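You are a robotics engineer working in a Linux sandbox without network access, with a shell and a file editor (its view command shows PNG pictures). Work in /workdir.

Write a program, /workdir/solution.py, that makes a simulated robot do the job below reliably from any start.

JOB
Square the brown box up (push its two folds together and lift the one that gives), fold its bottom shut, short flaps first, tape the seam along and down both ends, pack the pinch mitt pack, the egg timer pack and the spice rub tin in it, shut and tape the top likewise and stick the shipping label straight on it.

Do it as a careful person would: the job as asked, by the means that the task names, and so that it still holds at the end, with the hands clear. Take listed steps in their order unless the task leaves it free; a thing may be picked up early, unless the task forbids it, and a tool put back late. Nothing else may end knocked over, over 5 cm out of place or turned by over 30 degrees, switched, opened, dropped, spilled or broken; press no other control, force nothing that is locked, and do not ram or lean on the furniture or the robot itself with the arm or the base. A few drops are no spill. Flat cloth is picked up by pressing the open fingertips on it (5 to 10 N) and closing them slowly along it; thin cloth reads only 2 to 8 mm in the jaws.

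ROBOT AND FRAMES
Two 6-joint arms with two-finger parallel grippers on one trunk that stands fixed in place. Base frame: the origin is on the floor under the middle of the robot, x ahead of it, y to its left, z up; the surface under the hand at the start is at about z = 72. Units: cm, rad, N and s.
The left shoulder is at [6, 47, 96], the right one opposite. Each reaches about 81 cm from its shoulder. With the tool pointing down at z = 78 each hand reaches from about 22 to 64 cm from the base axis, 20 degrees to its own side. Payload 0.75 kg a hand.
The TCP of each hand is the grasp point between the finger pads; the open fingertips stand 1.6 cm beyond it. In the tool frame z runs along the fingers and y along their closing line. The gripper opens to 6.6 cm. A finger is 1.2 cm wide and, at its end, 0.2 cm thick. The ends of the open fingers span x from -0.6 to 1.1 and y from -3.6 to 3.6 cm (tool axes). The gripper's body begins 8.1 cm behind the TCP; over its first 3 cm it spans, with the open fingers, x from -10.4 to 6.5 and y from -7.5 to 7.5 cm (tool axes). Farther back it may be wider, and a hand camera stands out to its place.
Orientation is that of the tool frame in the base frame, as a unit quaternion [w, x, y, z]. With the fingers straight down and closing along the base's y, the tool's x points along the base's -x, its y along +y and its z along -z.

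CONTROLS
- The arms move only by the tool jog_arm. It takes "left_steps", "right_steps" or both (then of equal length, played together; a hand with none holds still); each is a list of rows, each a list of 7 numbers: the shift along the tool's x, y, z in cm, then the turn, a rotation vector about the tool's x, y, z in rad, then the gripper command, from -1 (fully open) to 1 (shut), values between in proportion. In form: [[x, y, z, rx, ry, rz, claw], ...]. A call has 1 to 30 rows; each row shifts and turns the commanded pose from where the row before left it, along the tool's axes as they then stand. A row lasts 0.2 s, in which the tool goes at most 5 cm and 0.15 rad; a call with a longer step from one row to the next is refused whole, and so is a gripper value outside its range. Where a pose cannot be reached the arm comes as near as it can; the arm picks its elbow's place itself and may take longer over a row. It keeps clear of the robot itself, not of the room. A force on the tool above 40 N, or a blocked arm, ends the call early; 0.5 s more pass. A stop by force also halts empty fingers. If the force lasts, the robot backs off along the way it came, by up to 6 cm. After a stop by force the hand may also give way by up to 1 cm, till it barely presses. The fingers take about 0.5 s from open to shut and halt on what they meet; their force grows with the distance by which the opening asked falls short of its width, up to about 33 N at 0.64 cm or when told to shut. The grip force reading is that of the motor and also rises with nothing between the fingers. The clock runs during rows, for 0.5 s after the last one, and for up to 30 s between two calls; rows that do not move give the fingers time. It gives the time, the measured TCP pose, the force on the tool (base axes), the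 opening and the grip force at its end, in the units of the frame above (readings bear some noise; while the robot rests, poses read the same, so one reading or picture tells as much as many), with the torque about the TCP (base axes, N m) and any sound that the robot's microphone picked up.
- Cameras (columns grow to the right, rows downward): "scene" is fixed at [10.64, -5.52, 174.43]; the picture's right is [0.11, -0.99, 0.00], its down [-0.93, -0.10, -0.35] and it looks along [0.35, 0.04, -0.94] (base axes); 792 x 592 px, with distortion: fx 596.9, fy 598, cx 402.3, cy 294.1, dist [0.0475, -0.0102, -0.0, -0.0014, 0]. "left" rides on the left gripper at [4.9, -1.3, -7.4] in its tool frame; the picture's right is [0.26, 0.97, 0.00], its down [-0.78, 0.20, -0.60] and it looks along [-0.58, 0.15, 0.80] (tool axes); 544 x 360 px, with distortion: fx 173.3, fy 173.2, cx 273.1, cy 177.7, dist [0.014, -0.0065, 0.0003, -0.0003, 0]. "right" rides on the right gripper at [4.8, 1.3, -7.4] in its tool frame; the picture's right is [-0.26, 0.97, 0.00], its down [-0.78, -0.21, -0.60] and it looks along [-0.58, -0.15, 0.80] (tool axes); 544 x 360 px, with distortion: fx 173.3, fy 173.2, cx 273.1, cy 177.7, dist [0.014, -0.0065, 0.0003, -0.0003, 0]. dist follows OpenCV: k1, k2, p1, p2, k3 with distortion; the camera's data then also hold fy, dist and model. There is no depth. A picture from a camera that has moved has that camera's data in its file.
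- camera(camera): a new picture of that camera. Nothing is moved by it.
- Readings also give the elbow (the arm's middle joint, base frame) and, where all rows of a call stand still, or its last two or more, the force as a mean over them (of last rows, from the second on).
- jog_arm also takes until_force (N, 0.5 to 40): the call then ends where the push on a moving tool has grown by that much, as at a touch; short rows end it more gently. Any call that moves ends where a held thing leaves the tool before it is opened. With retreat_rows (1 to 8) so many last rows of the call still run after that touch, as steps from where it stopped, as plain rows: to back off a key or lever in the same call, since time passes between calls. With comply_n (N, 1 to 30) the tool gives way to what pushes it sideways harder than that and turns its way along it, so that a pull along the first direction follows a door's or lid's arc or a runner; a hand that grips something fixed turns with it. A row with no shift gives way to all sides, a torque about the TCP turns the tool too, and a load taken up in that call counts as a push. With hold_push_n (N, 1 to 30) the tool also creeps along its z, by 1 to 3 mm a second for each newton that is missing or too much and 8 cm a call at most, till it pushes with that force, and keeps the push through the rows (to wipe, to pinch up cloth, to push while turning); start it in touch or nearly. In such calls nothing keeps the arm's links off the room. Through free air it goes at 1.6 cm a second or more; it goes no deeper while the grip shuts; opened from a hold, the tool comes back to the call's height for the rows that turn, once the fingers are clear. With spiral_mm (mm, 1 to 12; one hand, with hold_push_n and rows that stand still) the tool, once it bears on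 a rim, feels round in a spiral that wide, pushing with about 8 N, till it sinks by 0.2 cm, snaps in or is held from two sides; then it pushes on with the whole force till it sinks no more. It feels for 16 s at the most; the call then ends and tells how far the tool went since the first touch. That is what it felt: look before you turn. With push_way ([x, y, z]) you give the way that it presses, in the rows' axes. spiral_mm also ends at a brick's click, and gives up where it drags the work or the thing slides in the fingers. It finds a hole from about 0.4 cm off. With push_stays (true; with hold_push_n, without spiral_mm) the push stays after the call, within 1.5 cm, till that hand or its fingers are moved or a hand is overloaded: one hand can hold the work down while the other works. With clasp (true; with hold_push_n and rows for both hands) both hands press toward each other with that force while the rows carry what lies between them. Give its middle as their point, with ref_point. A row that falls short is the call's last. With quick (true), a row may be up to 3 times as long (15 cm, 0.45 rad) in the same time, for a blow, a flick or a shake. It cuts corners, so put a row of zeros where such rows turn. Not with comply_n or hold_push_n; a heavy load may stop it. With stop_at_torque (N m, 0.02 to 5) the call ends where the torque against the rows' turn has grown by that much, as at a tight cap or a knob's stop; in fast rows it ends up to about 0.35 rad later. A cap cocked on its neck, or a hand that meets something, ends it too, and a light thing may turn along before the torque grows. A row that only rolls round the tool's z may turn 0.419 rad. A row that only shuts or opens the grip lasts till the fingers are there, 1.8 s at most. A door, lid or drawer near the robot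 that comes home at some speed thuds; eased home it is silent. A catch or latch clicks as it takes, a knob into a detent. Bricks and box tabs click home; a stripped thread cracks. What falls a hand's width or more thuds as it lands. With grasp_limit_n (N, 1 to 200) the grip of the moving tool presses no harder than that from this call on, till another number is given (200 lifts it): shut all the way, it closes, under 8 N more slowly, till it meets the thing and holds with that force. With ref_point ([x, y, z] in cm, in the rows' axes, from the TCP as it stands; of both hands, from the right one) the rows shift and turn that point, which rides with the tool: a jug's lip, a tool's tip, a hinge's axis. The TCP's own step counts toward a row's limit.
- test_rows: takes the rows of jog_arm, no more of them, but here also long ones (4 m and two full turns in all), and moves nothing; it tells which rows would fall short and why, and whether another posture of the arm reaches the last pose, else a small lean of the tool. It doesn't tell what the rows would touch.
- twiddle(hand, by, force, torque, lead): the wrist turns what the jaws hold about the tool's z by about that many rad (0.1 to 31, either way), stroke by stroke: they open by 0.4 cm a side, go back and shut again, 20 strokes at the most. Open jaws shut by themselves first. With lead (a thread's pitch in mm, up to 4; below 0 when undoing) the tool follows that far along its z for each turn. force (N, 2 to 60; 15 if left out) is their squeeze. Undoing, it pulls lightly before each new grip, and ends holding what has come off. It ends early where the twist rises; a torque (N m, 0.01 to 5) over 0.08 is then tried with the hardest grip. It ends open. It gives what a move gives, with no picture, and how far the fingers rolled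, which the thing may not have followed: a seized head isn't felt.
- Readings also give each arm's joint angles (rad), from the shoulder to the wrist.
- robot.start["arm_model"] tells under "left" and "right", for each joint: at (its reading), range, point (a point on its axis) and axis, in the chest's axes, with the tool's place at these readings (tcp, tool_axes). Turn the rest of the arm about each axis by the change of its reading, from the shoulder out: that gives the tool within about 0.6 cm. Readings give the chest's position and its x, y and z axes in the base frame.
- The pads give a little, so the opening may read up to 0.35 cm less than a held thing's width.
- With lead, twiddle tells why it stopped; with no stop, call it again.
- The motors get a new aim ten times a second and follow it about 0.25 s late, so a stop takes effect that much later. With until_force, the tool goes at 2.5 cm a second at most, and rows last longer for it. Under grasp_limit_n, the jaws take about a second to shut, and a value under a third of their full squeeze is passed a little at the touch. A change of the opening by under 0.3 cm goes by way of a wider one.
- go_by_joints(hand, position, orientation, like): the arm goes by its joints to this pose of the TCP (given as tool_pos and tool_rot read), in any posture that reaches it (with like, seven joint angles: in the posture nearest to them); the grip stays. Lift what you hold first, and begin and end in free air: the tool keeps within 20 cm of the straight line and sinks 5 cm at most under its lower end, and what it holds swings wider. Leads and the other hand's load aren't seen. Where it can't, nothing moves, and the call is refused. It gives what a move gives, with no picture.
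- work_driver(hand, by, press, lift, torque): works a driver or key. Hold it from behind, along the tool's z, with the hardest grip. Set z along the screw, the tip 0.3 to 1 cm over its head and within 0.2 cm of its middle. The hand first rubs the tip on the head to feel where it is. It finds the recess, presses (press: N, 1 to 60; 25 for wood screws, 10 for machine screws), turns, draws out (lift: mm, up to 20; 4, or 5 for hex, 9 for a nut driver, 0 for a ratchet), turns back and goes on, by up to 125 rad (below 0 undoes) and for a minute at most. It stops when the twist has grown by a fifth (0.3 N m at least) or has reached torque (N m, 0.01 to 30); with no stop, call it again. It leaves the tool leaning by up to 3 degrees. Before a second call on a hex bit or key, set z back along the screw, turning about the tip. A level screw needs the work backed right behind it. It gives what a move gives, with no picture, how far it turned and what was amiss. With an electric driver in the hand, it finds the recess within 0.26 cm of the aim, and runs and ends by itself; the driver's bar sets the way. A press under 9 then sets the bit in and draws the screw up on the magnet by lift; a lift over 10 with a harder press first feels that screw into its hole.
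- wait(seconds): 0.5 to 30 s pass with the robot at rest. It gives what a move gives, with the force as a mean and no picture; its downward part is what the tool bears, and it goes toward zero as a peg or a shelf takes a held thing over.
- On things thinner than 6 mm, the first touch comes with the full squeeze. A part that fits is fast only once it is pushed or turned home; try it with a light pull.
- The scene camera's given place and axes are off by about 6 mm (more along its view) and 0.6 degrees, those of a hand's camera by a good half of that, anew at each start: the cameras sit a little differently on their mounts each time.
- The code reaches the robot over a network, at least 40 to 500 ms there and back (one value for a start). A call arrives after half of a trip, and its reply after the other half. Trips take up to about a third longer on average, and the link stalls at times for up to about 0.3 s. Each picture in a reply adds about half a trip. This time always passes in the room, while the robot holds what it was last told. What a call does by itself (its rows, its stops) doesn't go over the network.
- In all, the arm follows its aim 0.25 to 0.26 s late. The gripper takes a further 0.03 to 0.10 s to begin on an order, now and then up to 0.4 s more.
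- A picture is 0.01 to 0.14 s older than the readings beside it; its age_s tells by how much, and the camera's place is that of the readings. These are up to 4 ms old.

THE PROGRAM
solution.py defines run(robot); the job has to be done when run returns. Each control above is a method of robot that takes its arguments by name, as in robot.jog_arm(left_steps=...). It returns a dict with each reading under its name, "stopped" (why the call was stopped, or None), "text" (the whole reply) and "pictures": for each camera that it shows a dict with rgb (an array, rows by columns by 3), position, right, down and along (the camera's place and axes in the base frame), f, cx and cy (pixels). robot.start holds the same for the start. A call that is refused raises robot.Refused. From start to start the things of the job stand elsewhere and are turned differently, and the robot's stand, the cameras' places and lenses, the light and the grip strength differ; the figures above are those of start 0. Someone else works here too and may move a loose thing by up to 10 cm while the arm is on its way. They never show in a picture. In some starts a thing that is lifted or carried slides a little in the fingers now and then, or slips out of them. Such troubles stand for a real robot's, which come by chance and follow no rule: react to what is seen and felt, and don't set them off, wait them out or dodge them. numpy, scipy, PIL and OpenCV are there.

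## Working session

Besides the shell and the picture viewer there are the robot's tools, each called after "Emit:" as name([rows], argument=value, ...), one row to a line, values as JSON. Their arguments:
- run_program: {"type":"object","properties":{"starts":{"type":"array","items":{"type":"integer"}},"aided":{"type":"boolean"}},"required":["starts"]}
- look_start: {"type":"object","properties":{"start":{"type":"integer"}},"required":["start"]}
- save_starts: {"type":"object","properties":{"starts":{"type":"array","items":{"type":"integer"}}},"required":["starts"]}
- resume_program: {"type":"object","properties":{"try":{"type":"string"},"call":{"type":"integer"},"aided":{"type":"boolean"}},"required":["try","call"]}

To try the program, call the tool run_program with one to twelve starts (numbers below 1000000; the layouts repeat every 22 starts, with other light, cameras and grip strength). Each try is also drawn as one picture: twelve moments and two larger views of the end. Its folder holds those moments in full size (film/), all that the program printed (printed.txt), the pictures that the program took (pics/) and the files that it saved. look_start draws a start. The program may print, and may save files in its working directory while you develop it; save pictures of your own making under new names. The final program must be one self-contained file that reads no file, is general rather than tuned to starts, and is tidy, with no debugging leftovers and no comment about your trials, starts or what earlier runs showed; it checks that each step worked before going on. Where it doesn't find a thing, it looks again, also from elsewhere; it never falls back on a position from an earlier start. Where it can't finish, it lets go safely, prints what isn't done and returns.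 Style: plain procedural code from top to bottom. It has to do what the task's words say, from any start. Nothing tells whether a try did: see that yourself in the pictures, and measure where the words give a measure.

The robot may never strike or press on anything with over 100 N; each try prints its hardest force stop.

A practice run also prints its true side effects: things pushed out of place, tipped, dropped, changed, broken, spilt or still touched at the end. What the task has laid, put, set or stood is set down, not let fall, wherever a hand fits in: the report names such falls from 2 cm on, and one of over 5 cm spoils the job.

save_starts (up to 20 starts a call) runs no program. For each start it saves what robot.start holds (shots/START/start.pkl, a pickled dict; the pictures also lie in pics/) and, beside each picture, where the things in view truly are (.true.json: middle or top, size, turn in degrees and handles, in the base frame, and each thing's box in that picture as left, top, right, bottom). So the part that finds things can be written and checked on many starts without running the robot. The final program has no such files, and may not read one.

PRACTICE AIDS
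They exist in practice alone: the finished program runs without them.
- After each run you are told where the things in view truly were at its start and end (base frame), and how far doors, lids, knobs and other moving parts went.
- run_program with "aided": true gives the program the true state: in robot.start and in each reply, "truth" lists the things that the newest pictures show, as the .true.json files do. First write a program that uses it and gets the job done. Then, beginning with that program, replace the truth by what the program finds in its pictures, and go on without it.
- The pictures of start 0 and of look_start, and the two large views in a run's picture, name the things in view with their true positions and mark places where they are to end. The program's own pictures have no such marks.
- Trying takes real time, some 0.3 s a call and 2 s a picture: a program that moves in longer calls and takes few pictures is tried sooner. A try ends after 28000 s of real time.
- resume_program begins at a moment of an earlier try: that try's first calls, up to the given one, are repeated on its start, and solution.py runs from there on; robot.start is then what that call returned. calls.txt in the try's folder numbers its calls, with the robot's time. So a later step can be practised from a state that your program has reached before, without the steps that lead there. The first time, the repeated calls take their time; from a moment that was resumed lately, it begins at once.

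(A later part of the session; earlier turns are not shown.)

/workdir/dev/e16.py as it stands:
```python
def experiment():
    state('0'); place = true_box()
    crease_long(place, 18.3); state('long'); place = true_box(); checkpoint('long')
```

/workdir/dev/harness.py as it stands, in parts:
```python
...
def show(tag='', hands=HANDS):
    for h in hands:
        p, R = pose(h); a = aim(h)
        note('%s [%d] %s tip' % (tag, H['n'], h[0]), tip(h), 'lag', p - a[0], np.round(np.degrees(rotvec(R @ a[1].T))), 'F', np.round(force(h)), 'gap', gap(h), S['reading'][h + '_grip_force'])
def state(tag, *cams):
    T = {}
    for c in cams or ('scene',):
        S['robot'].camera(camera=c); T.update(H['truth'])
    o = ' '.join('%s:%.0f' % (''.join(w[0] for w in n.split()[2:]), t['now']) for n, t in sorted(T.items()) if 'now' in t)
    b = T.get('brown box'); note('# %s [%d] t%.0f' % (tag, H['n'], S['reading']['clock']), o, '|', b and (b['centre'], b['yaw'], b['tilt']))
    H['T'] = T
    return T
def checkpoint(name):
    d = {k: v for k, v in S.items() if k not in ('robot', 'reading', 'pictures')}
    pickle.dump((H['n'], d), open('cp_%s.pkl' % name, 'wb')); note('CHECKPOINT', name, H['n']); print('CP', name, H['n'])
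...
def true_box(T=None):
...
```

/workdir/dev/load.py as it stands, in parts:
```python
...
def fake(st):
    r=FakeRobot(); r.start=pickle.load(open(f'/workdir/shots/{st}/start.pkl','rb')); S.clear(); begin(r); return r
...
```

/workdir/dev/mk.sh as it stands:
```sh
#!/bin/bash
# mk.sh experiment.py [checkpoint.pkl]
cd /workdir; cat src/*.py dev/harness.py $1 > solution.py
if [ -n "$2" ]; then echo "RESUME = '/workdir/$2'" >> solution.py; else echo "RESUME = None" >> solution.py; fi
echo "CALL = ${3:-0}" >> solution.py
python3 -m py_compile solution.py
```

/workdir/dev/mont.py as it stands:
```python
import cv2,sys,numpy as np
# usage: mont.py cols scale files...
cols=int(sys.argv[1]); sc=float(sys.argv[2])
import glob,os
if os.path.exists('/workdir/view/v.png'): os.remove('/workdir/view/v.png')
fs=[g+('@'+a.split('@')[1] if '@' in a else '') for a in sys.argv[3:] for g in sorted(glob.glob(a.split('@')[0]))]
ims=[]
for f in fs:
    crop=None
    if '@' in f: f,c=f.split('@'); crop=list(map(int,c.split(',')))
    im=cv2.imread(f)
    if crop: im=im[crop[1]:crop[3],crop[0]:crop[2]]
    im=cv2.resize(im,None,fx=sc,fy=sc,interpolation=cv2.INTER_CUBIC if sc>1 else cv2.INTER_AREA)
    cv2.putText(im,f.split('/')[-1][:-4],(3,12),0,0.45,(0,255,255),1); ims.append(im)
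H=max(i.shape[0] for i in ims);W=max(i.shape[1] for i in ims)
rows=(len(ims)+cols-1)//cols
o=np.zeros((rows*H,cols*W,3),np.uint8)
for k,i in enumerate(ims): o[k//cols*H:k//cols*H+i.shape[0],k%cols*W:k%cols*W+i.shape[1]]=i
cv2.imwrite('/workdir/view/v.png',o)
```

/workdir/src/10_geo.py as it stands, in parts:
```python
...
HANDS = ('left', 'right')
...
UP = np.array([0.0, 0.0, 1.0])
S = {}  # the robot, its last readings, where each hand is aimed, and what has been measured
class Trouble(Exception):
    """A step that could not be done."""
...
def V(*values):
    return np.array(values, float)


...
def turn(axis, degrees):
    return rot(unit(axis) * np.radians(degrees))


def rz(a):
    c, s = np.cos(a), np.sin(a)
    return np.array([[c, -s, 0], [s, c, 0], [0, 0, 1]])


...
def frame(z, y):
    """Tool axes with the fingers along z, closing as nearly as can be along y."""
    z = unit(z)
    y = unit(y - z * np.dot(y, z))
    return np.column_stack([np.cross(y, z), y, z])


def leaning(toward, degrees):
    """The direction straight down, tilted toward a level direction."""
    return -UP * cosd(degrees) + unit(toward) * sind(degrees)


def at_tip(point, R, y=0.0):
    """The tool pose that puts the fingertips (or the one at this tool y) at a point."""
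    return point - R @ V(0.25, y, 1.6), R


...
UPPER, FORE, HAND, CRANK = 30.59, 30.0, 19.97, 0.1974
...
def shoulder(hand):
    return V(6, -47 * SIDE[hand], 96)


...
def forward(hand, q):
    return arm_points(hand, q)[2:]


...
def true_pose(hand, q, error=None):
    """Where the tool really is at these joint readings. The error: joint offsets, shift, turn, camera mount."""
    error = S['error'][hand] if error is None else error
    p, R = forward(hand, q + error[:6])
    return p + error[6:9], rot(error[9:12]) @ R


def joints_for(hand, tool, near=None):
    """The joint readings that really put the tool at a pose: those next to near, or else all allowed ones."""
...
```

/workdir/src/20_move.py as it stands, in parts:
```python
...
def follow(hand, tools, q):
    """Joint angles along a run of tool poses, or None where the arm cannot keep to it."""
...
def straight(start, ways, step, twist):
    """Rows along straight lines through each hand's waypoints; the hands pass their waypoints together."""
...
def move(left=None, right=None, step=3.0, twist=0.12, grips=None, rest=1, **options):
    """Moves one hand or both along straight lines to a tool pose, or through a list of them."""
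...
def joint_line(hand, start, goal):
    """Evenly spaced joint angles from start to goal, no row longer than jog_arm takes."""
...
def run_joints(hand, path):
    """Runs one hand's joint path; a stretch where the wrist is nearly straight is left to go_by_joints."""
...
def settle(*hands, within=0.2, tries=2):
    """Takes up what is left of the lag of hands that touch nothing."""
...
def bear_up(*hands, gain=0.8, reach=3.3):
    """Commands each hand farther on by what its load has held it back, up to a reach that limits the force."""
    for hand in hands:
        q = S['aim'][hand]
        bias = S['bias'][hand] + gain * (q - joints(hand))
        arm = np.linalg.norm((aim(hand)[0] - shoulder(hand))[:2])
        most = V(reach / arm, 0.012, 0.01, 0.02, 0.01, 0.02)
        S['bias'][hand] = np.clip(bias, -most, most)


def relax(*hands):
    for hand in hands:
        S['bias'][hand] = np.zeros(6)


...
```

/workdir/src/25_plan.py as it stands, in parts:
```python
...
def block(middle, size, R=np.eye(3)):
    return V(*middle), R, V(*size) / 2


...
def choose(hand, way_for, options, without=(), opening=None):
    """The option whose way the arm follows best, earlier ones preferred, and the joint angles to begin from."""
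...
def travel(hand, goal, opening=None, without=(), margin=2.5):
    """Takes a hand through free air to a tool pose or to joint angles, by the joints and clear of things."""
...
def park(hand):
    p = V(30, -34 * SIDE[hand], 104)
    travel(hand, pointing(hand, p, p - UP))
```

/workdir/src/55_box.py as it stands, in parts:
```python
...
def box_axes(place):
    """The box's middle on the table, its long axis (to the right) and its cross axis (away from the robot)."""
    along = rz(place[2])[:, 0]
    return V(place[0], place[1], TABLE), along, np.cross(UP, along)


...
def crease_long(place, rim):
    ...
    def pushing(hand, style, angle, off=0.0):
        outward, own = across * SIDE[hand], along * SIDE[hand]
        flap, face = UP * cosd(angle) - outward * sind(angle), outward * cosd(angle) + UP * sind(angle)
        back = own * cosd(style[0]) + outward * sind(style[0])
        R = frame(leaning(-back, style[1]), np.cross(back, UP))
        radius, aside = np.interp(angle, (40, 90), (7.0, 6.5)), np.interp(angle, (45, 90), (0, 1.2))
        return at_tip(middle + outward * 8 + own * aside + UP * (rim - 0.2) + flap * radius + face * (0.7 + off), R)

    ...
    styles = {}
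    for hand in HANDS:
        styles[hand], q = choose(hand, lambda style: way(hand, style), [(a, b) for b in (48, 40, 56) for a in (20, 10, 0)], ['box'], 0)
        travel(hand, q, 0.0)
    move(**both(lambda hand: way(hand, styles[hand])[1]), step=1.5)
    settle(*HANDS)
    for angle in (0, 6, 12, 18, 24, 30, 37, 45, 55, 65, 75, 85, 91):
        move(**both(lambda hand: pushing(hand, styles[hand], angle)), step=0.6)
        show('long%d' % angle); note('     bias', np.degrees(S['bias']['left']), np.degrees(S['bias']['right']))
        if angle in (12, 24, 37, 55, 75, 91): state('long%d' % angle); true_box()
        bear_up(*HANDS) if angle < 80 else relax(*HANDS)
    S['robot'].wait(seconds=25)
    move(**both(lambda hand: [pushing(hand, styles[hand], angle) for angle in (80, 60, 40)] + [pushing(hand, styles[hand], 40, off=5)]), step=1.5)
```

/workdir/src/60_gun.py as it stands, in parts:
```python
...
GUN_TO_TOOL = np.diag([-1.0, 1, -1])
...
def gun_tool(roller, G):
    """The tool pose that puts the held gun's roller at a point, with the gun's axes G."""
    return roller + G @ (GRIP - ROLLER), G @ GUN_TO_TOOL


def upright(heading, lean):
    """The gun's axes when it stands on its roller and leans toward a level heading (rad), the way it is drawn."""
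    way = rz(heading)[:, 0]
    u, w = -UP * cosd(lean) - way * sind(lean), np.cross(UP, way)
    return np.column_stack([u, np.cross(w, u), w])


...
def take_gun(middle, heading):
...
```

```bash
cd /workdir; dev/L
```

```text
runs/034_start3
# 0 [130] t285 bbf:0 btf:1 bw:92 fbf:-2 ftf:1 lbf:93 ltf:1 lw:88 rbf:100 rtf:-0 rw:88 | ([28.8, -12.7, 85.1], -89.0, 90)
   true box [ 37.05 -12.9   85.1 ] -89.3 dz 0.0
   choose left (np.float64(0.9907843952530383), (10, 48))
   choose right (np.float64(0.9833231707259714), (20, 48))
long0 [135] l tip [ 28.17 -13.04  96.97] lag [-0.18 -0.04 -0.13] [-0.  0. -0.] F [-7. 13. -1.] gap 0.01 18.7
long0 [135] r tip [ 45.62 -12.71  97.06] lag [-0.13  0.09 -0.04] [-0. -0. -0.] F [20.  7.  0.] gap 0.0 17.0
     bias [0. 0. 0. 0. 0. 0.] [0. 0. 0. 0. 0. 0.]
long6 [136] l tip [ 28.58 -13.26  97.07] lag [-0.49 -0.26 -0.06] [ 0.  0. -0.] F [-8. 14. -1.] gap 0.01 19.0
long6 [136] r tip [ 45.16 -12.88  97.06] lag [ 0.14 -0.08 -0.08] [ 0.  0. -0.] F [21.  7. -1.] gap 0.0 17.0
     bias [-0.12  0.   -0.23 -0.24  0.25  0.25] [-0.17  0.15 -0.21  0.15  0.2  -0.1 ]
long12 [137] l tip [ 28.96 -13.19  97.05] lag [-0.85 -0.2  -0.05] [-0. -0. -1.] F [-10.  14.  -0.] gap 0.01 19.2
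long12 [137] r tip [ 44.63 -13.1   97.04] lag [ 0.34 -0.29 -0.06] [ 0.  0. -1.] F [20.  7. -0.] gap 0.0 17.7
     bias [-0.51 -0.16 -0.03 -0.26  0.13  0.16] [-0.03  0.06 -0.24  0.04  0.32 -0.18]
# long12 [138] t297 bbf:6 btf:1 bw:92 fbf:6 ftf:1 lbf:93 ltf:1 lw:88 rbf:100 rtf:-0 rw:88 | ([28.6, -12.7, 85.1], -91.0, 90)
   true box [ 36.85 -13.1   85.1 ] -90.7 dz 0.0
long18 [139] l tip [ 29.78 -13.33  96.98] lag [-0.75 -0.35  0.01] [ 0.  0. -1.] F [-11.  14.   0.] gap 0.01 19.0
long18 [139] r tip [ 44.1  -13.39  96.98] lag [ 0.53 -0.57  0.01] [-0. -0. -1.] F [22.  6. -0.] gap 0.0 17.2
     bias [-1.16  0.04 -0.45 -0.24  0.39  0.11] [ 0.36 -0.13 -0.03 -0.    0.24 -0.29]
long24 [140] l tip [ 30.37 -13.39  96.81] lag [-0.87 -0.42  0.03] [-0.  0. -1.] F [-13.  13.   1.] gap 0.01 18.9
long24 [140] r tip [ 43.43 -13.25  96.9 ] lag [ 0.56 -0.44  0.12] [ 0. -0. -1.] F [13.  3. -0.] gap 0.0 17.4
     bias [-1.71 -0.07 -0.19 -0.4   0.06 -0.07] [ 1.03 -0.05 -0.09  0.08  0.42 -0.17]
# long24 [141] t300 bbf:14 btf:1 bw:88 fbf:17 ftf:1 lbf:93 ltf:1 lw:92 rbf:100 rtf:-0 rw:92 | ([28.3, -12.7, 85.1], -96.0, 90)
   true box [ 36.5  -13.25  85.2 ] -96.1 dz 0.0
long30 [142] l tip [ 31.09 -13.38  96.6 ] lag [-0.83 -0.42  0.09] [ 0.  0. -1.] F [-12.  12.  -0.] gap 0.01 18.9
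long30 [142] r tip [ 42.48 -13.11  96.6 ] lag [ 0.3  -0.28  0.09] [ 0. -1. -1.] F [22.  5.  0.] gap 0.0 17.7
     bias [-2.42 -0.1  -0.13 -0.35  0.12 -0.44] [ 1.64  0.01 -0.03 -0.03  0.57 -0.15]
long37 [143] l tip [ 32.07 -13.24  96.1 ] lag [-0.62 -0.28 -0.01] [-0.  0. -0.] F [-13.  11.   1.] gap 0.01 18.9
long37 [143] r tip [ 41.75 -12.77  96.33] lag [0.34 0.07 0.22] [ 0. -0. -1.] F [22.  6. -0.] gap 0.0 16.7
     bias [-2.94 -0.23  0.28 -0.5  -0.37 -0.4 ] [ 1.99  0.26 -0.27 -0.07  0.57  0.16]
# long37 [144] t304 bbf:29 btf:1 bw:88 fbf:33 ftf:1 lbf:93 ltf:1 lw:92 rbf:100 rtf:-0 rw:92 | ([28.4, -12.4, 85.1], -96.0, 90)
   true box [ 36.5  -12.95  85.1 ] -95.6 dz 0.0
long45 [145] l tip [ 35.66 -11.93  95.72] lag [2.15 1.01 0.21] [-0. -1.  1.] F [-6.  9.  1.] gap 0.01 18.8
long45 [145] r tip [ 39.86 -11.94  95.86] lag [-0.75  0.91  0.34] [ 1. -0.  1.] F [11.  5. -0.] gap 0.0 17.2
     bias [-2.93 -0.21  0.22 -0.61 -0.28 -0.51] [ 2.03  0.25  0.13 -0.06  0.57 -0.1 ]
long55 [146] l tip [ 35.7  -11.98  94.39] lag [ 1.41  0.68 -0.21] [ 0. -1.  1.] F [ 0. -1.  5.] gap 0.01 19.4
long55 [146] r tip [ 38.76 -12.44  94.12] lag [-1.04  0.71 -0.48] [-0.  1.  2.] F [15.  7. -2.] gap 0.0 16.6
     bias [-1.23 -0.13  0.29 -0.71 -0.27  0.29] [ 0.98  0.37  0.31 -0.38  0.43 -0.02]
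# long55 [147] t307 bbf:15 btf:0 bw:89 fbf:20 ftf:1 lbf:93 ltf:1 lw:91 rbf:100 rtf:-0 rw:91 | ([23.1, -11.7, 85.1], -94.0, 90)
   true box [ 31.35 -12.15  85.15] -94.0 dz -0.1
long65 [148] l tip [ 35.02 -12.28  93.52] lag [ 0.16  0.11 -0.07] [0. 0. 0.] F [ 1. -2.  5.] gap 0.01 18.8
long65 [148] r tip [ 38.92 -13.35  93.56] lag [-0.3   0.05 -0.03] [0. 0. 0.] F [15.  7. -2.] gap 0.0 17.5
     bias [-0.21 -0.21  0.11 -0.36  0.15  0.48] [-0.15  0.07  0.03 -0.27  0.24 -0.06]
long75 [149] l tip [ 35.2  -12.18  92.8 ] lag [-0.09 -0.05  0.29] [-0. -1. -0.] F [ 2. -5.  7.] gap 0.01 18.9
long75 [149] r tip [ 39.06 -13.54  92.89] lag [0.22 0.12 0.39] [ 0. -0. -1.] F [8. 3. 5.] gap 0.0 17.2
     bias [-0.09 -0.2   0.01 -0.29  0.22  0.25] [-0.29  0.18 -0.26 -0.37  0.13 -0.08]
# long75 [150] t311 bbf:17 btf:2 bw:89 fbf:20 ftf:1 lbf:93 ltf:1 lw:91 rbf:100 rtf:-0 rw:91 | ([23.3, -11.6, 85.2], -94.0, 90)
   true box [ 31.5  -12.15  85.15] -94.2 dz -0.1
long85 [151] l tip [ 35.3  -12.3   92.78] lag [-0.21 -0.42  1.39] [-1. -0. -0.] F [ 2. -3. 14.] gap 0.01 18.7
long85 [151] r tip [ 39.24 -13.56  92.8 ] lag [0.62 0.34 1.41] [ 1.  1. -3.] F [11.  5. 23.] gap 0.0 17.6
     bias [-0.2   0.11 -0.28 -0.52  0.57  1.08] [-0.27  0.42 -0.08 -0.62  0.35 -0.38]
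long91 [152] l tip [ 35.68 -12.3   92.89] lag [ 0.11 -0.52  2.16] [-3. -0.  1.] F [ 4. -7. 18.] gap 0.01 18.4
long91 [152] r tip [ 39.36 -13.58  92.75] lag [0.77 0.45 2.03] [ 1.  1. -4.] F [ 9.  2. 26.] gap 0.0 18.0
     bias [0. 0. 0. 0. 0. 0.] [0. 0. 0. 0. 0. 0.]
# long91 [153] t314 bbf:22 btf:5 bw:89 fbf:20 ftf:-1 lbf:93 ltf:1 lw:91 rbf:100 rtf:-0 rw:91 | ([23.8, -11.8, 85.1], -94.0, 90)
   true box [ 32.   -12.25  85.1 ] -94.2 dz 0.0
# long [156] t343 bbf:17 btf:1 bw:90 fbf:20 ftf:0 lbf:93 ltf:1 lw:90 rbf:100 rtf:-0 rw:90 | ([23.1, -11.7, 85.1], -93.0, 90)
   true box [ 31.25 -12.1   85.1 ] -93.0 dz 0.0
CHECKPOINT long 156
```

```bash
cd /workdir; cut -c1-170 runs/032_start3/log.txt | head -30; python3 dev/mont.py 3 1.0 runs/034_start3/141_scene.png runs/034_start3/144_scene.png runs/034_start3/147_scene.png
```

```text
# 0 [130] t285 bbf:0 btf:1 bw:92 fbf:-2 ftf:1 lbf:93 ltf:1 lw:88 rbf:100 rtf:-0 rw:88 | ([28.8, -12.7, 85.1], -89.0, 90)
   true box [ 37.05 -12.9   85.1 ] -89.3 dz 0.0
   choose left (np.float64(0.9253839387574473), (10, 48))
   choose right (np.float64(0.9832768013633262), (20, 48))
long [133] l tip [ 29.91 -13.3   95.12] lag [-2.78 -1.45  0.85] [-1.  0. -3.] F [-10.   8.   7.] gap 0.01 19.2
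long [133] r tip [ 42.88 -14.66  95.19] lag [ 1.45 -0.71  0.94] [ 1. -1. -2.] F [20.  6.  4.] gap 0.01 16.8
# long8 [134] t295 bbf:21 btf:1 bw:88 fbf:18 ftf:1 lbf:93 ltf:1 lw:92 rbf:100 rtf:-0 rw:92 | ([28.3, -12.6, 85.1], -99.0, 90)
long [135] l tip [ 31.91 -13.16  92.3 ] lag [-2.65 -2.13  2.32] [-2. -2. -4.] F [-1. -8. 16.] gap 0.01 18.9
long [135] r tip [ 40.28 -14.88  90.6 ] lag [ 0.73 -0.07  0.66] [ 1. -1. -1.] F [ 4.  2. 10.] gap 0.01 17.3
# long13 [136] t298 bbf:90 btf:12 bw:92 fbf:28 ftf:-8 lbf:93 ltf:1 lw:88 rbf:100 rtf:-0 rw:88 | ([30.7, -12.5, 85.1], -96.0, 90)
# long [138] t302 bbf:47 btf:2 bw:92 fbf:12 ftf:-1 lbf:93 ltf:1 lw:88 rbf:100 rtf:-0 rw:88 | ([32.5, -10.7, 85.1], -101.0, 90)
   true box [ 40.5  -12.55  85.1 ] -101.4 dz 0.0
gun [147] r tip [ 43.19 -53.23  99.48] lag [-0.06  0.12 -0.63] [-0.  2. -0.] F [ -0.   0. -14.] gap 2.17 24.0
# gun [148] t328 bbf:47 bw:92 lbf:93 lw:88 rbf:100 rtf:-0 rw:88 | ([32.5, -10.9, 85.1], -102.0, 90)
{'left': array([ 0.5 , -0.28,  1.94, -0.  ,  1.49,  0.  ]), 'right': array([-0.66,  0.56,  1.66,  1.16,  2.02,  0.41])}
CHECKPOINT gun 148
```

View /workdir/view/v.png

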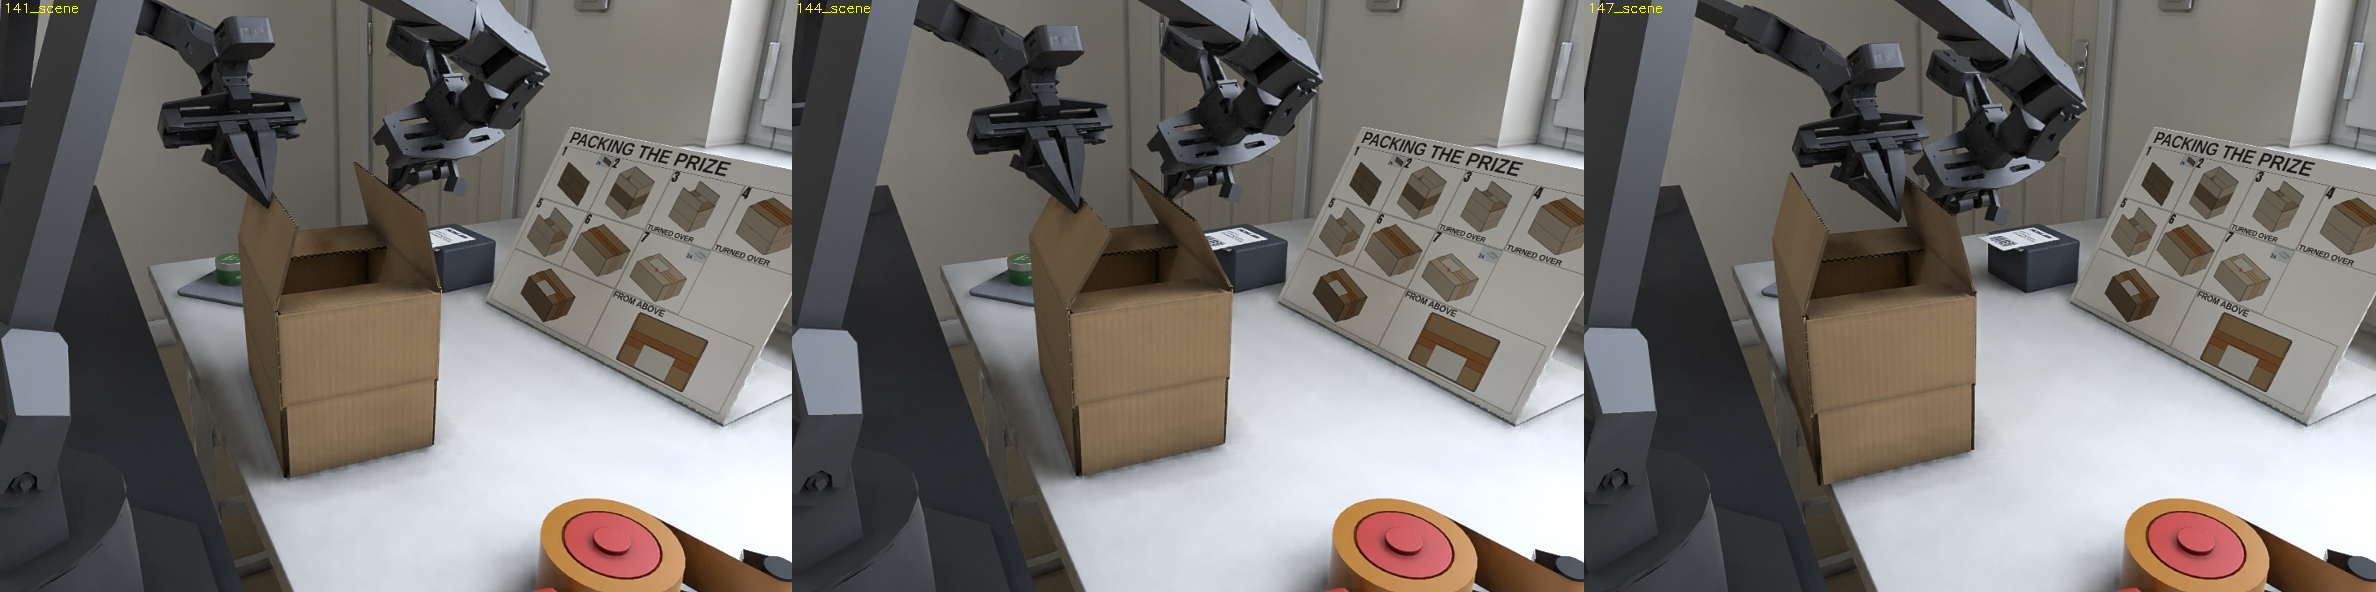

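```bash
cd /workdir; python3 - <<'E'
p='src/55_box.py'; s=open(p).read()
s=s.replace("np.interp(angle, (40, 90), (7.0, 6.5)), np.interp(angle, (45, 90), (0, 1.2))","np.interp(angle, (0, 12, 45, 90), (7.2, 6.5, 5.5, 5.8)), np.interp(angle, (45, 90), (0, 1.0))")
s=s.replace("most = V(reach","most = V(reach")
open(p,'w').write(s)
p='src/20_move.py'; s=open(p).read()
s=s.replace("most = V(reach / arm, 0.012, 0.01, 0.02, 0.01, 0.02)","most = V(reach / arm, 0.0, 0.0, 0.02, 0.0, 0.02)")
open(p,'w').write(s)
E
dev/mk.sh dev/e16.py runs/031_start3/cp_short.pkl
```

```text
(no output)
```

Emit:
resume_program(try="031_start3", call=129, aided=true)

```text
start 3: the program ran to its end; ended at 344 s after 27 calls; force stops 0; side effects: none; picture: runs/035_start3/film.png
truly, at the start (base frame, cm): brown box middle [39.9, -10.8, 72.2], turned -73.0 degrees; pinch mitt pack middle [47.4, 15.0, 74.4], turned 37.0 degrees; brown box inside top [35.6, -12.2, 80.3], turned -73.0 degrees; egg timer pack middle [41.5, 21.8, 74.2], turned 41.0 degrees; spice rub tin middle [35.5, 28.8, 74.4], turned 41.0 degrees; shipping label middle [66.6, 18.4, 79.5], turned -83.0 degrees; brown box left bottom flap middle [30.3, -9.6, 72.8], turned to 0.0 degrees (shut 90.0, open 0.0); prize tray middle [41.5, 21.8, 72.4], turned 41.0 degrees; brown box left wall middle [38.7, -7.0, 72.8], turned to 2.0 degrees (shut 90.0, open 0.0); brown box front bottom flap middle [31.2, -13.6, 72.2], turned to 0.0 degrees (shut 90.0, open 0.0); brown box left top flap middle [47.0, -4.4, 72.8], turned to 0.0 degrees (shut 90.0, open 0.0); brown box front top flap middle [48.6, -8.1, 72.2], turned to 0.0 degrees (shut 90.0, open 0.0); brown box back bottom flap middle [35.9, -28.8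, 73.1], turned to 0.0 degrees (shut 90.0, open 0.0); brown box back wall middle [44.7, -26.1, 73.1], turned to 178.0 degrees (shut 90.0, open 0.0); brown box back top flap middle [53.4, -23.4, 73.1], turned to 0.0 degrees (shut 90.0, open 0.0); brown box right bottom flap middle [37.5, -32.5, 72.5], turned to -0.0 degrees (shut 90.0, open 0.0)
truly, at the end (base frame, cm): brown box middle [28.7, -12.8, 85.1], turned -90.0 degrees; pinch mitt pack middle [47.5, 17.2, 74.4], turned 39.0 degrees; brown box inside top [36.9, -12.8, 89.6], turned -90.0 degrees; egg timer pack middle [41.4, 23.8, 74.2], turned 42.0 degrees; spice rub tin middle [35.2, 30.6, 74.4], turned 42.0 degrees; shipping label middle [66.6, 18.4, 79.5], turned -83.0 degrees; brown box back bottom flap middle [41.8, -13.3, 92.7], turned to 53.2 degrees (shut 90.0, open 0.0); brown box front bottom flap middle [31.9, -12.8, 92.7], turned to 52.3 degrees (shut 90.0, open 0.0); brown box back wall middle [45.0, -13.3, 85.1], turned to 92.0 degrees (shut 90.0, open 0.0); brown box left bottom flap middle [36.8, -4.9, 89.6], turned to 93.0 degrees (shut 90.0, open 0.0); brown box right bottom flap middle [37.0, -21.2, 89.1], turned to 100.4 degrees (shut 90.0, open 0.0); brown box right wall middle [36.9, -25.2, 85.1], turned to 88.0 degrees (shut 90.0, open 0.0); brown box left wall middle [36.9, -0.8, 85.1], turned to 88.0 degrees (shut 90.0, open 0.0); brown box back top flap middle [45.0, -13.3, 76.0], turned to 0.2 degrees (shut 90.0, open 0.0); brown box front top flap middle [28.8, -12.8, 76.0], turned to 1.3 degrees (shut 90.0, open 0.0); brown box right top flap middle [36.8, -25.2, 76.4], turned to -0.0 degrees (shut 90.0, open 0.0)
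truly, parts that move: brown box left bottom flap turns from 90 (shut) to 0 (open) degrees: 0 at the start, 0 to 93.1 on the way, 93 at the end; brown box left wall turns from 90 (shut) to 0 (open) degrees: 2 at the start, 2 to 88.3 on the way, 88 at the end; brown box front bottom flap turns from 90 (shut) to 0 (open) degrees: 0 at the start, -1.5 to 88.8 on the way, 52.3 at the end; brown box left top flap turns from 90 (shut) to 0 (open) degrees: 0 at the start, 0 to 1.2 on the way, 1.1 at the end; brown box front top flap turns from 90 (shut) to 0 (open) degrees: 0 at the start, 0 to 3.2 on the way, 1.3 at the end; brown box back bottom flap turns from 90 (shut) to 0 (open) degrees: 0 at the start, 0 to 90.2 on the way, 53.2 at the end; brown box back wall turns from 90 (shut) to 0 (open) degrees: 178 at the start, 91.7 to 178 on the way, 92 at the end; brown box back top flap turns from 90 (shut) to 0 (open) degrees: 0 at the start, -1.2 to 1.1 on the way, 0.2 at the end
CP long 156
```

```bash
cd /workdir; dev/L | grep -v bias
```

```text
runs/035_start3
# 0 [130] t285 bbf:0 btf:1 bw:92 fbf:-2 ftf:1 lbf:93 ltf:1 lw:88 rbf:100 rtf:-0 rw:88 | ([28.8, -12.7, 85.1], -89.0, 90)
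   true box [ 37.05 -12.9   85.1 ] -89.3 dz 0.0
   choose left (np.float64(0.9907668122559091), (10, 48))
   choose right (np.float64(0.9833400360470888), (20, 48))
long0 [135] l tip [ 28.29 -13.08  97.16] lag [-0.06 -0.07 -0.14] [ 0.  0. -0.] F [-8. 13. -1.] gap 0.01 19.0
long0 [135] r tip [ 45.68 -12.69  97.32] lag [-0.08  0.1   0.03] [ 0. -0. -0.] F [19.  8. -0.] gap 0.01 17.7
long6 [136] l tip [ 28.51 -13.16  96.94] lag [-0.54 -0.16 -0.05] [-0.  0. -0.] F [-8. 12.  2.] gap 0.01 19.0
long6 [136] r tip [ 45.19 -12.77  97.32] lag [0.14 0.02 0.33] [ 1. -0. -1.] F [18.  6.  2.] gap 0.01 17.9
long12 [137] l tip [ 29.1  -13.23  96.85] lag [-0.61 -0.23  0.24] [-0.  0. -0.] F [-9. 13.  2.] gap 0.01 18.9
long12 [137] r tip [ 44.77 -12.95  97.1 ] lag [ 0.36 -0.16  0.49] [ 0. -0. -1.] F [19.  8.  3.] gap 0.01 17.3
# long12 [138] t297 bbf:7 btf:1 bw:92 fbf:7 ftf:1 lbf:93 ltf:1 lw:88 rbf:100 rtf:-0 rw:88 | ([28.9, -12.7, 85.1], -89.0, 90)
   true box [ 37.05 -12.9   85.1 ] -89.3 dz 0.0
long18 [139] l tip [ 29.85 -13.33  96.76] lag [-0.48 -0.34  0.43] [-0. -0. -0.] F [-9. 14.  3.] gap 0.01 18.5
long18 [139] r tip [ 44.2  -13.06  96.87] lag [ 0.41 -0.25  0.54] [ 0. -1. -1.] F [18.  6.  2.] gap 0.01 17.6
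long24 [140] l tip [ 30.53 -13.37  96.59] lag [-0.37 -0.38  0.59] [-1. -0. -0.] F [-6.  6.  6.] gap 0.01 18.7
long24 [140] r tip [ 43.79 -13.13  96.7 ] lag [ 0.55 -0.32  0.71] [ 0. -1. -1.] F [14.  4.  2.] gap 0.01 17.3
# long24 [141] t301 bbf:15 btf:1 bw:92 fbf:17 ftf:1 lbf:93 ltf:1 lw:88 rbf:100 rtf:-0 rw:88 | ([28.8, -12.8, 85.1], -90.0, 90)
   true box [ 37.  -13.   85.1] -89.5 dz 0.0
long30 [142] l tip [ 31.26 -13.32  96.29] lag [-0.17 -0.34  0.67] [-1. -0. -1.] F [-11.  12.   4.] gap 0.01 19.4
long30 [142] r tip [ 43.27 -13.12  96.48] lag [ 0.54 -0.3   0.87] [ 0. -2. -1.] F [19.  5.  5.] gap 0.01 17.1
long37 [143] l tip [ 31.53 -13.46  95.81] lag [-0.41 -0.48  0.69] [-1. -0. -0.] F [-10.  10.   5.] gap 0.01 19.1
long37 [143] r tip [ 42.85 -13.02  96.05] lag [ 0.65 -0.2   0.94] [ 1. -2. -1.] F [18.  3.  6.] gap 0.01 17.2
# long37 [144] t304 bbf:23 btf:-1 bw:92 fbf:28 ftf:3 lbf:93 ltf:1 lw:88 rbf:100 rtf:-0 rw:88 | ([28.6, -12.8, 85.1], -90.0, 90)
   true box [ 36.75 -13.    85.1 ] -89.8 dz 0.0
long45 [145] l tip [ 32.12 -13.47  95.43] lag [-0.32 -0.48  0.93] [-1. -0. -0.] F [-9.  7.  6.] gap 0.01 18.6
long45 [145] r tip [ 42.17 -12.78  95.37] lag [0.47 0.05 0.89] [ 0. -1. -1.] F [18.  3.  6.] gap 0.01 16.7
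long55 [146] l tip [ 33.11 -13.13  94.6 ] lag [-0.11 -0.39  0.72] [-1. -1. -0.] F [-10.   6.   5.] gap 0.01 18.7
long55 [146] r tip [ 41.09 -12.73  94.63] lag [0.16 0.33 0.77] [ 0. -1. -0.] F [19.  3.  4.] gap 0.01 17.2
# long55 [147] t307 bbf:45 btf:-1 bw:92 fbf:48 ftf:3 lbf:93 ltf:1 lw:88 rbf:100 rtf:-0 rw:88 | ([28.5, -12.6, 85.1], -90.0, 90)
   true box [ 36.75 -12.9   85.1 ] -89.8 dz 0.0
long65 [148] l tip [ 36.19 -11.61  93.46] lag [2.28 0.89 0.34] [-1. -1.  2.] F [-6.  6.  4.] gap 0.01 18.9
long65 [148] r tip [ 40.08 -12.66  93.93] lag [-0.19  0.64  0.82] [ 0. -1.  0.] F [16.  5.  3.] gap 0.01 17.4
long75 [149] l tip [ 35.24 -12.01  92.87] lag [0.84 0.27 0.6 ] [-1. -1.  1.] F [-0. -2.  8.] gap 0.01 18.8
long75 [149] r tip [ 39.55 -12.7   93.11] lag [-0.2   0.82  0.86] [ 1. -2.  1.] F [14.  8.  4.] gap 0.01 17.5
# long75 [150] t310 bbf:66 btf:-1 bw:92 fbf:71 ftf:3 lbf:93 ltf:1 lw:88 rbf:100 rtf:-0 rw:88 | ([28.5, -12.6, 85.1], -90.0, 90)
   true box [ 36.65 -12.9   85.1 ] -89.8 dz 0.0
long85 [151] l tip [ 35.   -12.07  91.89] lag [ 0.26 -0.01  0.57] [-1. -0.  0.] F [-0. -0.  7.] gap 0.01 18.8
long85 [151] r tip [ 39.05 -12.96  91.87] lag [-0.34  0.79  0.56] [ 1. -1.  1.] F [5. 6. 8.] gap 0.01 17.5
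long91 [152] l tip [ 34.97 -12.    91.31] lag [ 0.12 -0.06  0.6 ] [-1. -0.  0.] F [ 2. -2.  8.] gap 0.01 18.4
long91 [152] r tip [ 39.27 -13.43  91.16] lag [0.01 0.43 0.45] [ 1. -1.  0.] F [2. 2. 9.] gap 0.01 17.4
# long91 [153] t314 bbf:86 btf:-1 bw:92 fbf:84 ftf:3 lbf:93 ltf:1 lw:88 rbf:100 rtf:-0 rw:88 | ([28.5, -12.8, 85.1], -90.0, 90)
   true box [ 36.7 -13.1  85.1] -90.0 dz 0.0
# long [156] t343 bbf:53 btf:0 bw:92 fbf:52 ftf:1 lbf:93 ltf:1 lw:88 rbf:100 rtf:-0 rw:88 | ([28.7, -12.8, 85.1], -90.0, 90)
   true box [ 36.9 -13.   85.1] -90.0 dz 0.0
CHECKPOINT long 156
```

```bash
cd /workdir
python3 - <<'E'
p='src/55_box.py'; s=open(p).read()
s=s.replace("""        show('long%d' % angle); note('     bias', np.degrees(S['bias']['left']), np.degrees(S['bias']['right']))
        if angle in (12, 24, 37, 55, 75, 91): state('long%d' % angle); true_box()
        bear_up(*HANDS) if angle < 80 else relax(*HANDS)
""","""        bear_up(*HANDS, reach=np.interp(angle, (40, 55, 75), (3.3, 1.2, 0)))
    show('long'); state('long')
    relax(*HANDS)
""")
open(p,'w').write(s)
p='src/60_gun.py'; s=open(p).read()
s+='''

def swung(wrist_heading, heading, high):
    """The tool pose with the gun hanging, the hand pointing to a heading and the wrist drawn up over the table."""
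    G = turn(rz(heading)[:, 1], 8 * high) @ upright(heading + np.pi / 2, 10)
    wrist = shoulder('right') + rz(wrist_heading) @ V(25, 0, np.interp(high, (0, 1), (22, 38)))
    return wrist - G[:, 2] * HAND, G @ GUN_TO_TOOL


def swing_over():
    """Tool poses that take the hanging gun from the wrist's one side, where it is picked up, to the other."""
    return [swung(*np.radians(angles), high) for angles, high in
            (((-25, 55), 0.2), ((-10, 45), 1), ((0, 20), 1), ((10, 0), 1), ((30, -10), 1), ((50, -5), 0.3))]


def hold_flaps(place, top, a=8.0):
    """Presses both long flaps shut with the open left hand astride their seam."""
    middle, along, across = box_axes(place)

    def astride(lean, height):
        return at_tip(middle - along * a + UP * (top + height), frame(leaning(along, lean), across))

    lean, q = choose('left', lambda lean: [astride(lean, 8), astride(lean, 0)], (50, 42, 35), ['box'], 6.6)
    travel('left', q, 6.6)
    settle('left')
    move(left=astride(lean, 2.5), step=0.7)
    move(left=astride(lean, -1.2), step=0.5, grips={'left': 5.0})
'''
open(p,'w').write(s)
E
cat > dev/t18.py <<'E'
exec(open('/workdir/dev/load.py').read())
note=print
fake(3); n,d=pickle.load(open('/workdir/runs/035_start3/cp_long.pkl','rb')); S.update(d)
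q=V(-0.66,0.56,1.66,1.16,2.02,0.41); last=true_pose('right',q)
mid,along,across=box_axes(V(36.9,-13,-np.pi/2))
def gun(a,z,lean): return gun_tool(mid-along*a+UP*(18.5+z),upright(np.pi/2,lean))
for t in swing_over()+[gun(-18,6,0),gun(-14,-5,-20),gun(-13.6,0,-20),gun(-12,1.2,30),gun(12,1.2,30),gun(13.6,0,60),gun(13.6,-5,60),gun(-14,-13,-20),gun(-14,-13,0),gun(0,-7,30),gun(13.6,-13,50)]:
    rows=straight({'right':last},{'right':[t]},3,0.12)['right']; path=follow('right',rows,q)
    if path is None: print('FAIL',t[0],joints_for('right',t)); q=joints_for('right',t)[0]
    else: q=path[-1]; print(t[0],q,np.abs(np.array(path)[:,4]).min().round(2))
    last=t
E
python3 dev/t18.py
```

```text
[ 40.11 -41.21 120.64] [-0.43 -0.34  2.07  1.52  1.43  1.15] 1.43
[ 44.6  -37.36 131.22] [-0.17 -0.32  1.62  1.2   1.07  1.71] 1.07
[ 49.58 -40.24 131.22] [-0.   -0.32  1.63  0.73  0.57  2.14] 0.57
FAIL [ 50.4  -42.66 131.22] [array([ 0.17, -0.33,  1.64,  2.74, -0.41,  0.1 ])]
[ 47.13 -37.93 131.22] [ 0.52 -0.33  1.64  2.03 -0.76  0.78] 0.55
[ 41.95 -29.59 121.96] [ 0.87 -0.36  2.04  1.51 -0.92  1.42] 0.77
[ 36.9 -34.5 115.2] [ 0.85 -0.61  2.47  1.27 -0.84  1.88] 0.84
[ 36.9  -36.68 101.88] [ 0.75 -0.27  2.8   0.79 -1.11  2.98] 0.86
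[ 36.9  -36.28 106.88] [ 0.77 -0.47  2.71  0.95 -0.93  2.69] 0.93
[ 36.9  -18.68 109.64] [ 1.2  -0.03  2.18  1.32 -1.23  1.58] 1.0
[ 36.9    5.32 109.64] [ 1.37  0.69  1.07  1.5  -1.33  1.16] 1.25
FAIL [ 36.9   15.04 102.88] []Traceback (most recent call last):
  File "/workdir/dev/t18.py", line 9, in <module>
    if path is None: print('FAIL',t[0],joints_for('right',t)); q=joints_for('right',t)[0]
                                                                 ~~~~~~~~~~~~~~~~~~~~~^^^
IndexError: list index out of range
```

```bash
cd /workdir; python3 - <<'E'
p='src/60_gun.py'; s=open(p).read()
i=s.index('def swung'); j=s.index('def hold_flaps')
s=s[:i]+'''def swing_gun(goal):
    """Carries the hanging gun high over the table, through the straight wrist, to these joint angles."""
    start = S['aim']['right']
    stops = [start] + [V(q[0] + (other[0] - q[0]) * 0.25, -0.3, 1.87, 1.57, np.sign(q[4]) * 0.8, 1.5)
                       for q, other in ((start, goal), (goal, start))] + [goal]
    if run_joints('right', [q for a, b in zip(stops, stops[1:]) for q in joint_line('right', a, b)]):
        raise Trouble('the hand with the tape gun was stopped on its way')


'''+s[j:]
open(p,'w').write(s)
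E
cat > dev/t18.py <<'E'
exec(open('/workdir/dev/load.py').read())
note=print
fake(3); n,d=pickle.load(open('/workdir/runs/035_start3/cp_long.pkl','rb')); S.update(d)
q=V(-0.66,0.56,1.66,1.16,2.02,0.41)
mid,along,across=box_axes(V(36.9,-13,-np.pi/2))
def gun(a,z,lean): return gun_tool(mid-along*a+UP*(18.5+z),upright(np.pi/2,lean))
goal=[q for q in joints_for('right',gun(-18,6,10)) if q[4]<0][0]; start=q
stops = [start] + [V(q[0] + (other[0] - q[0]) * 0.25, -0.3, 1.87, 1.57, np.sign(q[4]) * 0.8, 1.5) for q, other in ((start, goal), (goal, start))] + [goal]
for a,b in zip(stops,stops[1:]):
    for q in joint_line('right',a,b)[::2]:
        p,R=forward('right',q); print(q,p,R[:,0])
E
python3 dev/t18.py
```

```text
[-0.62  0.48  1.68  1.2   1.91  0.51] [ 44.5  -53.07 101.08] [-0.36  0.14  0.92]
[-0.55  0.33  1.72  1.27  1.69  0.71] [ 47.69 -50.3  104.72] [-0.27  0.29  0.92]
[-0.48  0.17  1.76  1.35  1.47  0.91] [ 50.02 -47.9  109.29] [-0.17  0.36  0.92]
[-0.4   0.01  1.79  1.42  1.24  1.1 ] [ 51.17 -45.89 114.67] [-0.09  0.34  0.94]
[-0.33 -0.14  1.83  1.5   1.02  1.3 ] [ 50.89 -44.34 120.54] [-0.04  0.24  0.97]
[-0.25 -0.3   1.87  1.57  0.8   1.5 ] [ 49.07 -43.41 126.45] [-0.04  0.06  1.  ]
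[-0.16 -0.3   1.87  1.57  0.62  1.5 ] [ 50.42 -42.57 126.46] [-0.03  0.06  1.  ]
[ 0.02 -0.3   1.87  1.57  0.27  1.5 ] [ 52.04 -41.01 126.46] [-0.02  0.07  1.  ]
[ 0.2  -0.3   1.87  1.57 -0.09  1.5 ] [ 52.21 -39.64 126.47] [-0.01  0.07  1.  ]
[ 0.38 -0.3   1.87  1.57 -0.44  1.5 ] [ 50.91 -38.49 126.47] [0.   0.07 1.  ]
[ 0.56 -0.3   1.87  1.57 -0.8   1.5 ] [ 48.2  -37.63 126.48] [0.02 0.07 1.  ]
[ 0.64 -0.34  1.98  1.52 -0.83  1.54] [ 46.13 -35.62 124.28] [0.03 0.11 0.99]
[ 0.8  -0.43  2.19  1.41 -0.89  1.62] [ 41.61 -32.42 120.03] [0.02 0.19 0.98]
[ 0.96 -0.51  2.4   1.31 -0.96  1.71] [ 36.86 -30.32 115.97] [-0.03  0.27  0.96]
```

```bash
cd /workdir; cat > dev/e17.py <<'E'
def experiment():
    state('0'); place = true_box(); middle, along, across = box_axes(place)
    def gun(a, z, lean): return gun_tool(middle - along * a + UP * (18.5 + z), upright(place[2] + np.pi, lean))
    S['room']['box'] = [block((*place[:2], 84), (24.8, 16.8, 24), rz(place[2]))]
    park('left')
    take_gun(V(42.2, -50.3, 74.9), np.radians(-7)); show('gun', ['right'])
    swing_gun([q for q in joints_for('right', gun(-18, 6, 10)) if q[4] < 0][0]); settle('right'); show('swung', ['right']); state('swung', 'scene', 'right')
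    hold_flaps(place, 18.5); show('hold'); T = state('hold'); note(T.get('red tape gun')); true_box()
    move(right=gun(-16, -4.5, 10), step=1.5); settle('right'); show(); state('ready', 'scene', 'right'); checkpoint('ready')
E
dev/mk.sh dev/e17.py runs/035_start3/cp_long.pkl
```

```text
(no output)
```

Emit:
resume_program(try="035_start3", call=156, aided=true)

```text
start 3: the program ran to its end; ended at 397 s after 25 calls; force stops 0; side effects: parcel back bottom is still touched; parcel front bottom is still touched; parcel gun is still touched; picture: runs/036_start3/film.png
truly, at the start (base frame, cm): brown box middle [39.9, -10.8, 72.2], turned -73.0 degrees; pinch mitt pack middle [47.4, 15.0, 74.4], turned 37.0 degrees; brown box inside top [35.6, -12.2, 80.3], turned -73.0 degrees; egg timer pack middle [41.5, 21.8, 74.2], turned 41.0 degrees; spice rub tin middle [35.5, 28.8, 74.4], turned 41.0 degrees; shipping label middle [66.6, 18.4, 79.5], turned -83.0 degrees; brown box left bottom flap middle [30.3, -9.6, 72.8], turned to 0.0 degrees (shut 90.0, open 0.0); prize tray middle [41.5, 21.8, 72.4], turned 41.0 degrees; brown box left wall middle [38.7, -7.0, 72.8], turned to 2.0 degrees (shut 90.0, open 0.0); brown box front bottom flap middle [31.2, -13.6, 72.2], turned to 0.0 degrees (shut 90.0, open 0.0); brown box left top flap middle [47.0, -4.4, 72.8], turned to 0.0 degrees (shut 90.0, open 0.0); brown box front top flap middle [48.6, -8.1, 72.2], turned to 0.0 degrees (shut 90.0, open 0.0); brown box back bottom flap middle [35.9, -28.8, 73.1], turned to 0.0 degrees (shut 90.0, open 0.0); brown box back wall middle [44.7, -26.1, 73.1], turned to 178.0 degrees (shut 90.0, open 0.0); brown box back top flap middle [53.4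, -23.4, 73.1], turned to 0.0 degrees (shut 90.0, open 0.0); brown box right bottom flap middle [37.5, -32.5, 72.5], turned to -0.0 degrees (shut 90.0, open 0.0)
truly, at the end (base frame, cm): brown box middle [28.8, -12.7, 85.1], turned -90.0 degrees; pinch mitt pack middle [47.5, 17.2, 74.4], turned 39.0 degrees; brown box inside top [36.9, -12.8, 89.6], turned -90.0 degrees; egg timer pack middle [41.4, 23.8, 74.2], turned 42.0 degrees; spice rub tin middle [35.2, 30.6, 74.4], turned 42.0 degrees; shipping label middle [66.6, 18.4, 79.5], turned -83.0 degrees; brown box left bottom flap middle [36.8, -4.9, 89.6], turned to 93.0 degrees (shut 90.0, open 0.0); red tape gun middle [36.4, -32.2, 100.7], turned -83.0 degrees; brown box left wall middle [37.0, -0.8, 85.1], turned to 88.2 degrees (shut 90.0, open 0.0); brown box front bottom flap middle [32.8, -12.7, 90.2], turned to 90.4 degrees (shut 90.0, open 0.0); brown box back bottom flap middle [41.0, -13.2, 90.2], turned to 90.4 degrees (shut 90.0, open 0.0); brown box back wall middle [45.1, -13.2, 85.1], turned to 91.8 degrees (shut 90.0, open 0.0); brown box right bottom flap middle [37.0, -21.2, 89.1], turned to 100.4 degrees (shut 90.0, open 0.0); brown box front top flap middle [28.8, -12.7, 76.0], turned to 0.9 degrees (shut 90.0, open 0.0); brown box back top flap middle [45.1, -13.2, 76.0], turned to 0.5 degrees (shut 90.0, open 0.0); brown box right wall middle [36.9, -25.2, 85.1], turned to 88.2 degrees (shut 90.0, open 0.0)
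truly, parts that move: brown box left bottom flap turns from 90 (shut) to 0 (open) degrees: 0 at the start, 0 to 93.1 on the way, 93 at the end; brown box left wall turns from 90 (shut) to 0 (open) degrees: 2 at the start, 2 to 88.3 on the way, 88.2 at the end; brown box front bottom flap turns from 90 (shut) to 0 (open) degrees: 0 at the start, -1.5 to 90.4 on the way, 90.4 at the end; brown box left top flap turns from 90 (shut) to 0 (open) degrees: 0 at the start, 0 to 1.2 on the way, 1.1 at the end; brown box front top flap turns from 90 (shut) to 0 (open) degrees: 0 at the start, 0 to 3.2 on the way, 0.9 at the end; brown box back bottom flap turns from 90 (shut) to 0 (open) degrees: 0 at the start, 0 to 90.4 on the way, 90.4 at the end; brown box back wall turns from 90 (shut) to 0 (open) degrees: 178 at the start, 91.7 to 178 on the way, 91.8 at the end; brown box back top flap turns from 90 (shut) to 0 (open) degrees: 0 at the start, -1.2 to 1.1 on the way, 0.5 at the end
CP ready 181
```

```bash
cd /workdir; dev/L 400; R=$(ls -d runs/* | tail -1); python3 dev/mont.py 2 1.0 $(ls $R/*_scene.png | tail -2) $(ls $R/*_right.png | tail -2)
```

```text
runs/036_start3
# 0 [157] t343 bbf:53 btf:0 bw:92 fbf:52 ftf:1 lbf:93 ltf:1 lw:88 rbf:100 rtf:-0 rw:88 | ([28.7, -12.7, 85.1], -90.0, 90)
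   true box [ 36.9 -13.   85.1] -90.0 dz 0.0
gun [166] r tip [ 43.18 -53.55  99.56] lag [-0.06 -0.2  -0.57] [0. 1. 1.] F [  0.   1. -12.] gap 2.16 24.1
swung [170] r tip [ 38.44 -31.15 115.63] lag [-0.06  0.   -0.13] [1. 0. 0.] F [-4. -0. -9.] gap 2.16 23.7
# swung [172] t380 bbf:53 btf:0 bw:92 fbf:52 lbf:93 lw:88 rbf:100 rtf:-0 rw:88 | ([28.7, -12.7, 85.1], -90.0, 90)
   choose left (np.float64(0.9810512848945298), 50)
hold [176] l tip [37.15 -5.91 90.68] lag [ 0.24 -0.88  1.35] [-2. -1. -0.] F [ 2. -3. 12.] gap 4.99 0.0
hold [176] r tip [ 38.49 -31.12 115.93] lag [-0.01  0.02  0.16] [0. 0. 0.] F [-0.  1. -7.] gap 2.16 23.8
# hold [177] t391 bbf:90 btf:1 bw:92 fbf:90 ftf:1 lbf:93 lw:88 rbf:100 rw:88 | ([28.8, -12.7, 85.1], -90.0, 90)
{'name': 'red tape gun', 'centre': [36.5, -34.1, 111.5], 'size': [30.7, 12.5, 5.8], 'yaw': -83.0, 'tilt': 91, 'foot_top_z': [95.2, 127.7], 'handles': [[36.2, -30.9, 120.4]]}
   true box [ 36.95 -13.    85.1 ] -90.2 dz 0.0
 [179] l tip [37.14 -5.88 90.63] lag [ 0.23 -0.85  1.3 ] [-2. -1.  0.] F [ 2. -1. 11.] gap 4.95 0.0
 [179] r tip [ 38.42 -29.15 105.15] lag [-0.08  0.01 -0.11] [-0.  0.  0.] F [-2. -7. -4.] gap 2.16 23.4
# ready [181] t396 bbf:90 btf:0 bw:92 fbf:90 ftf:1 lbf:93 lw:88 rbf:100 rw:88 | ([28.8, -12.7, 85.1], -90.0, 90)
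CHECKPOINT ready 181
```

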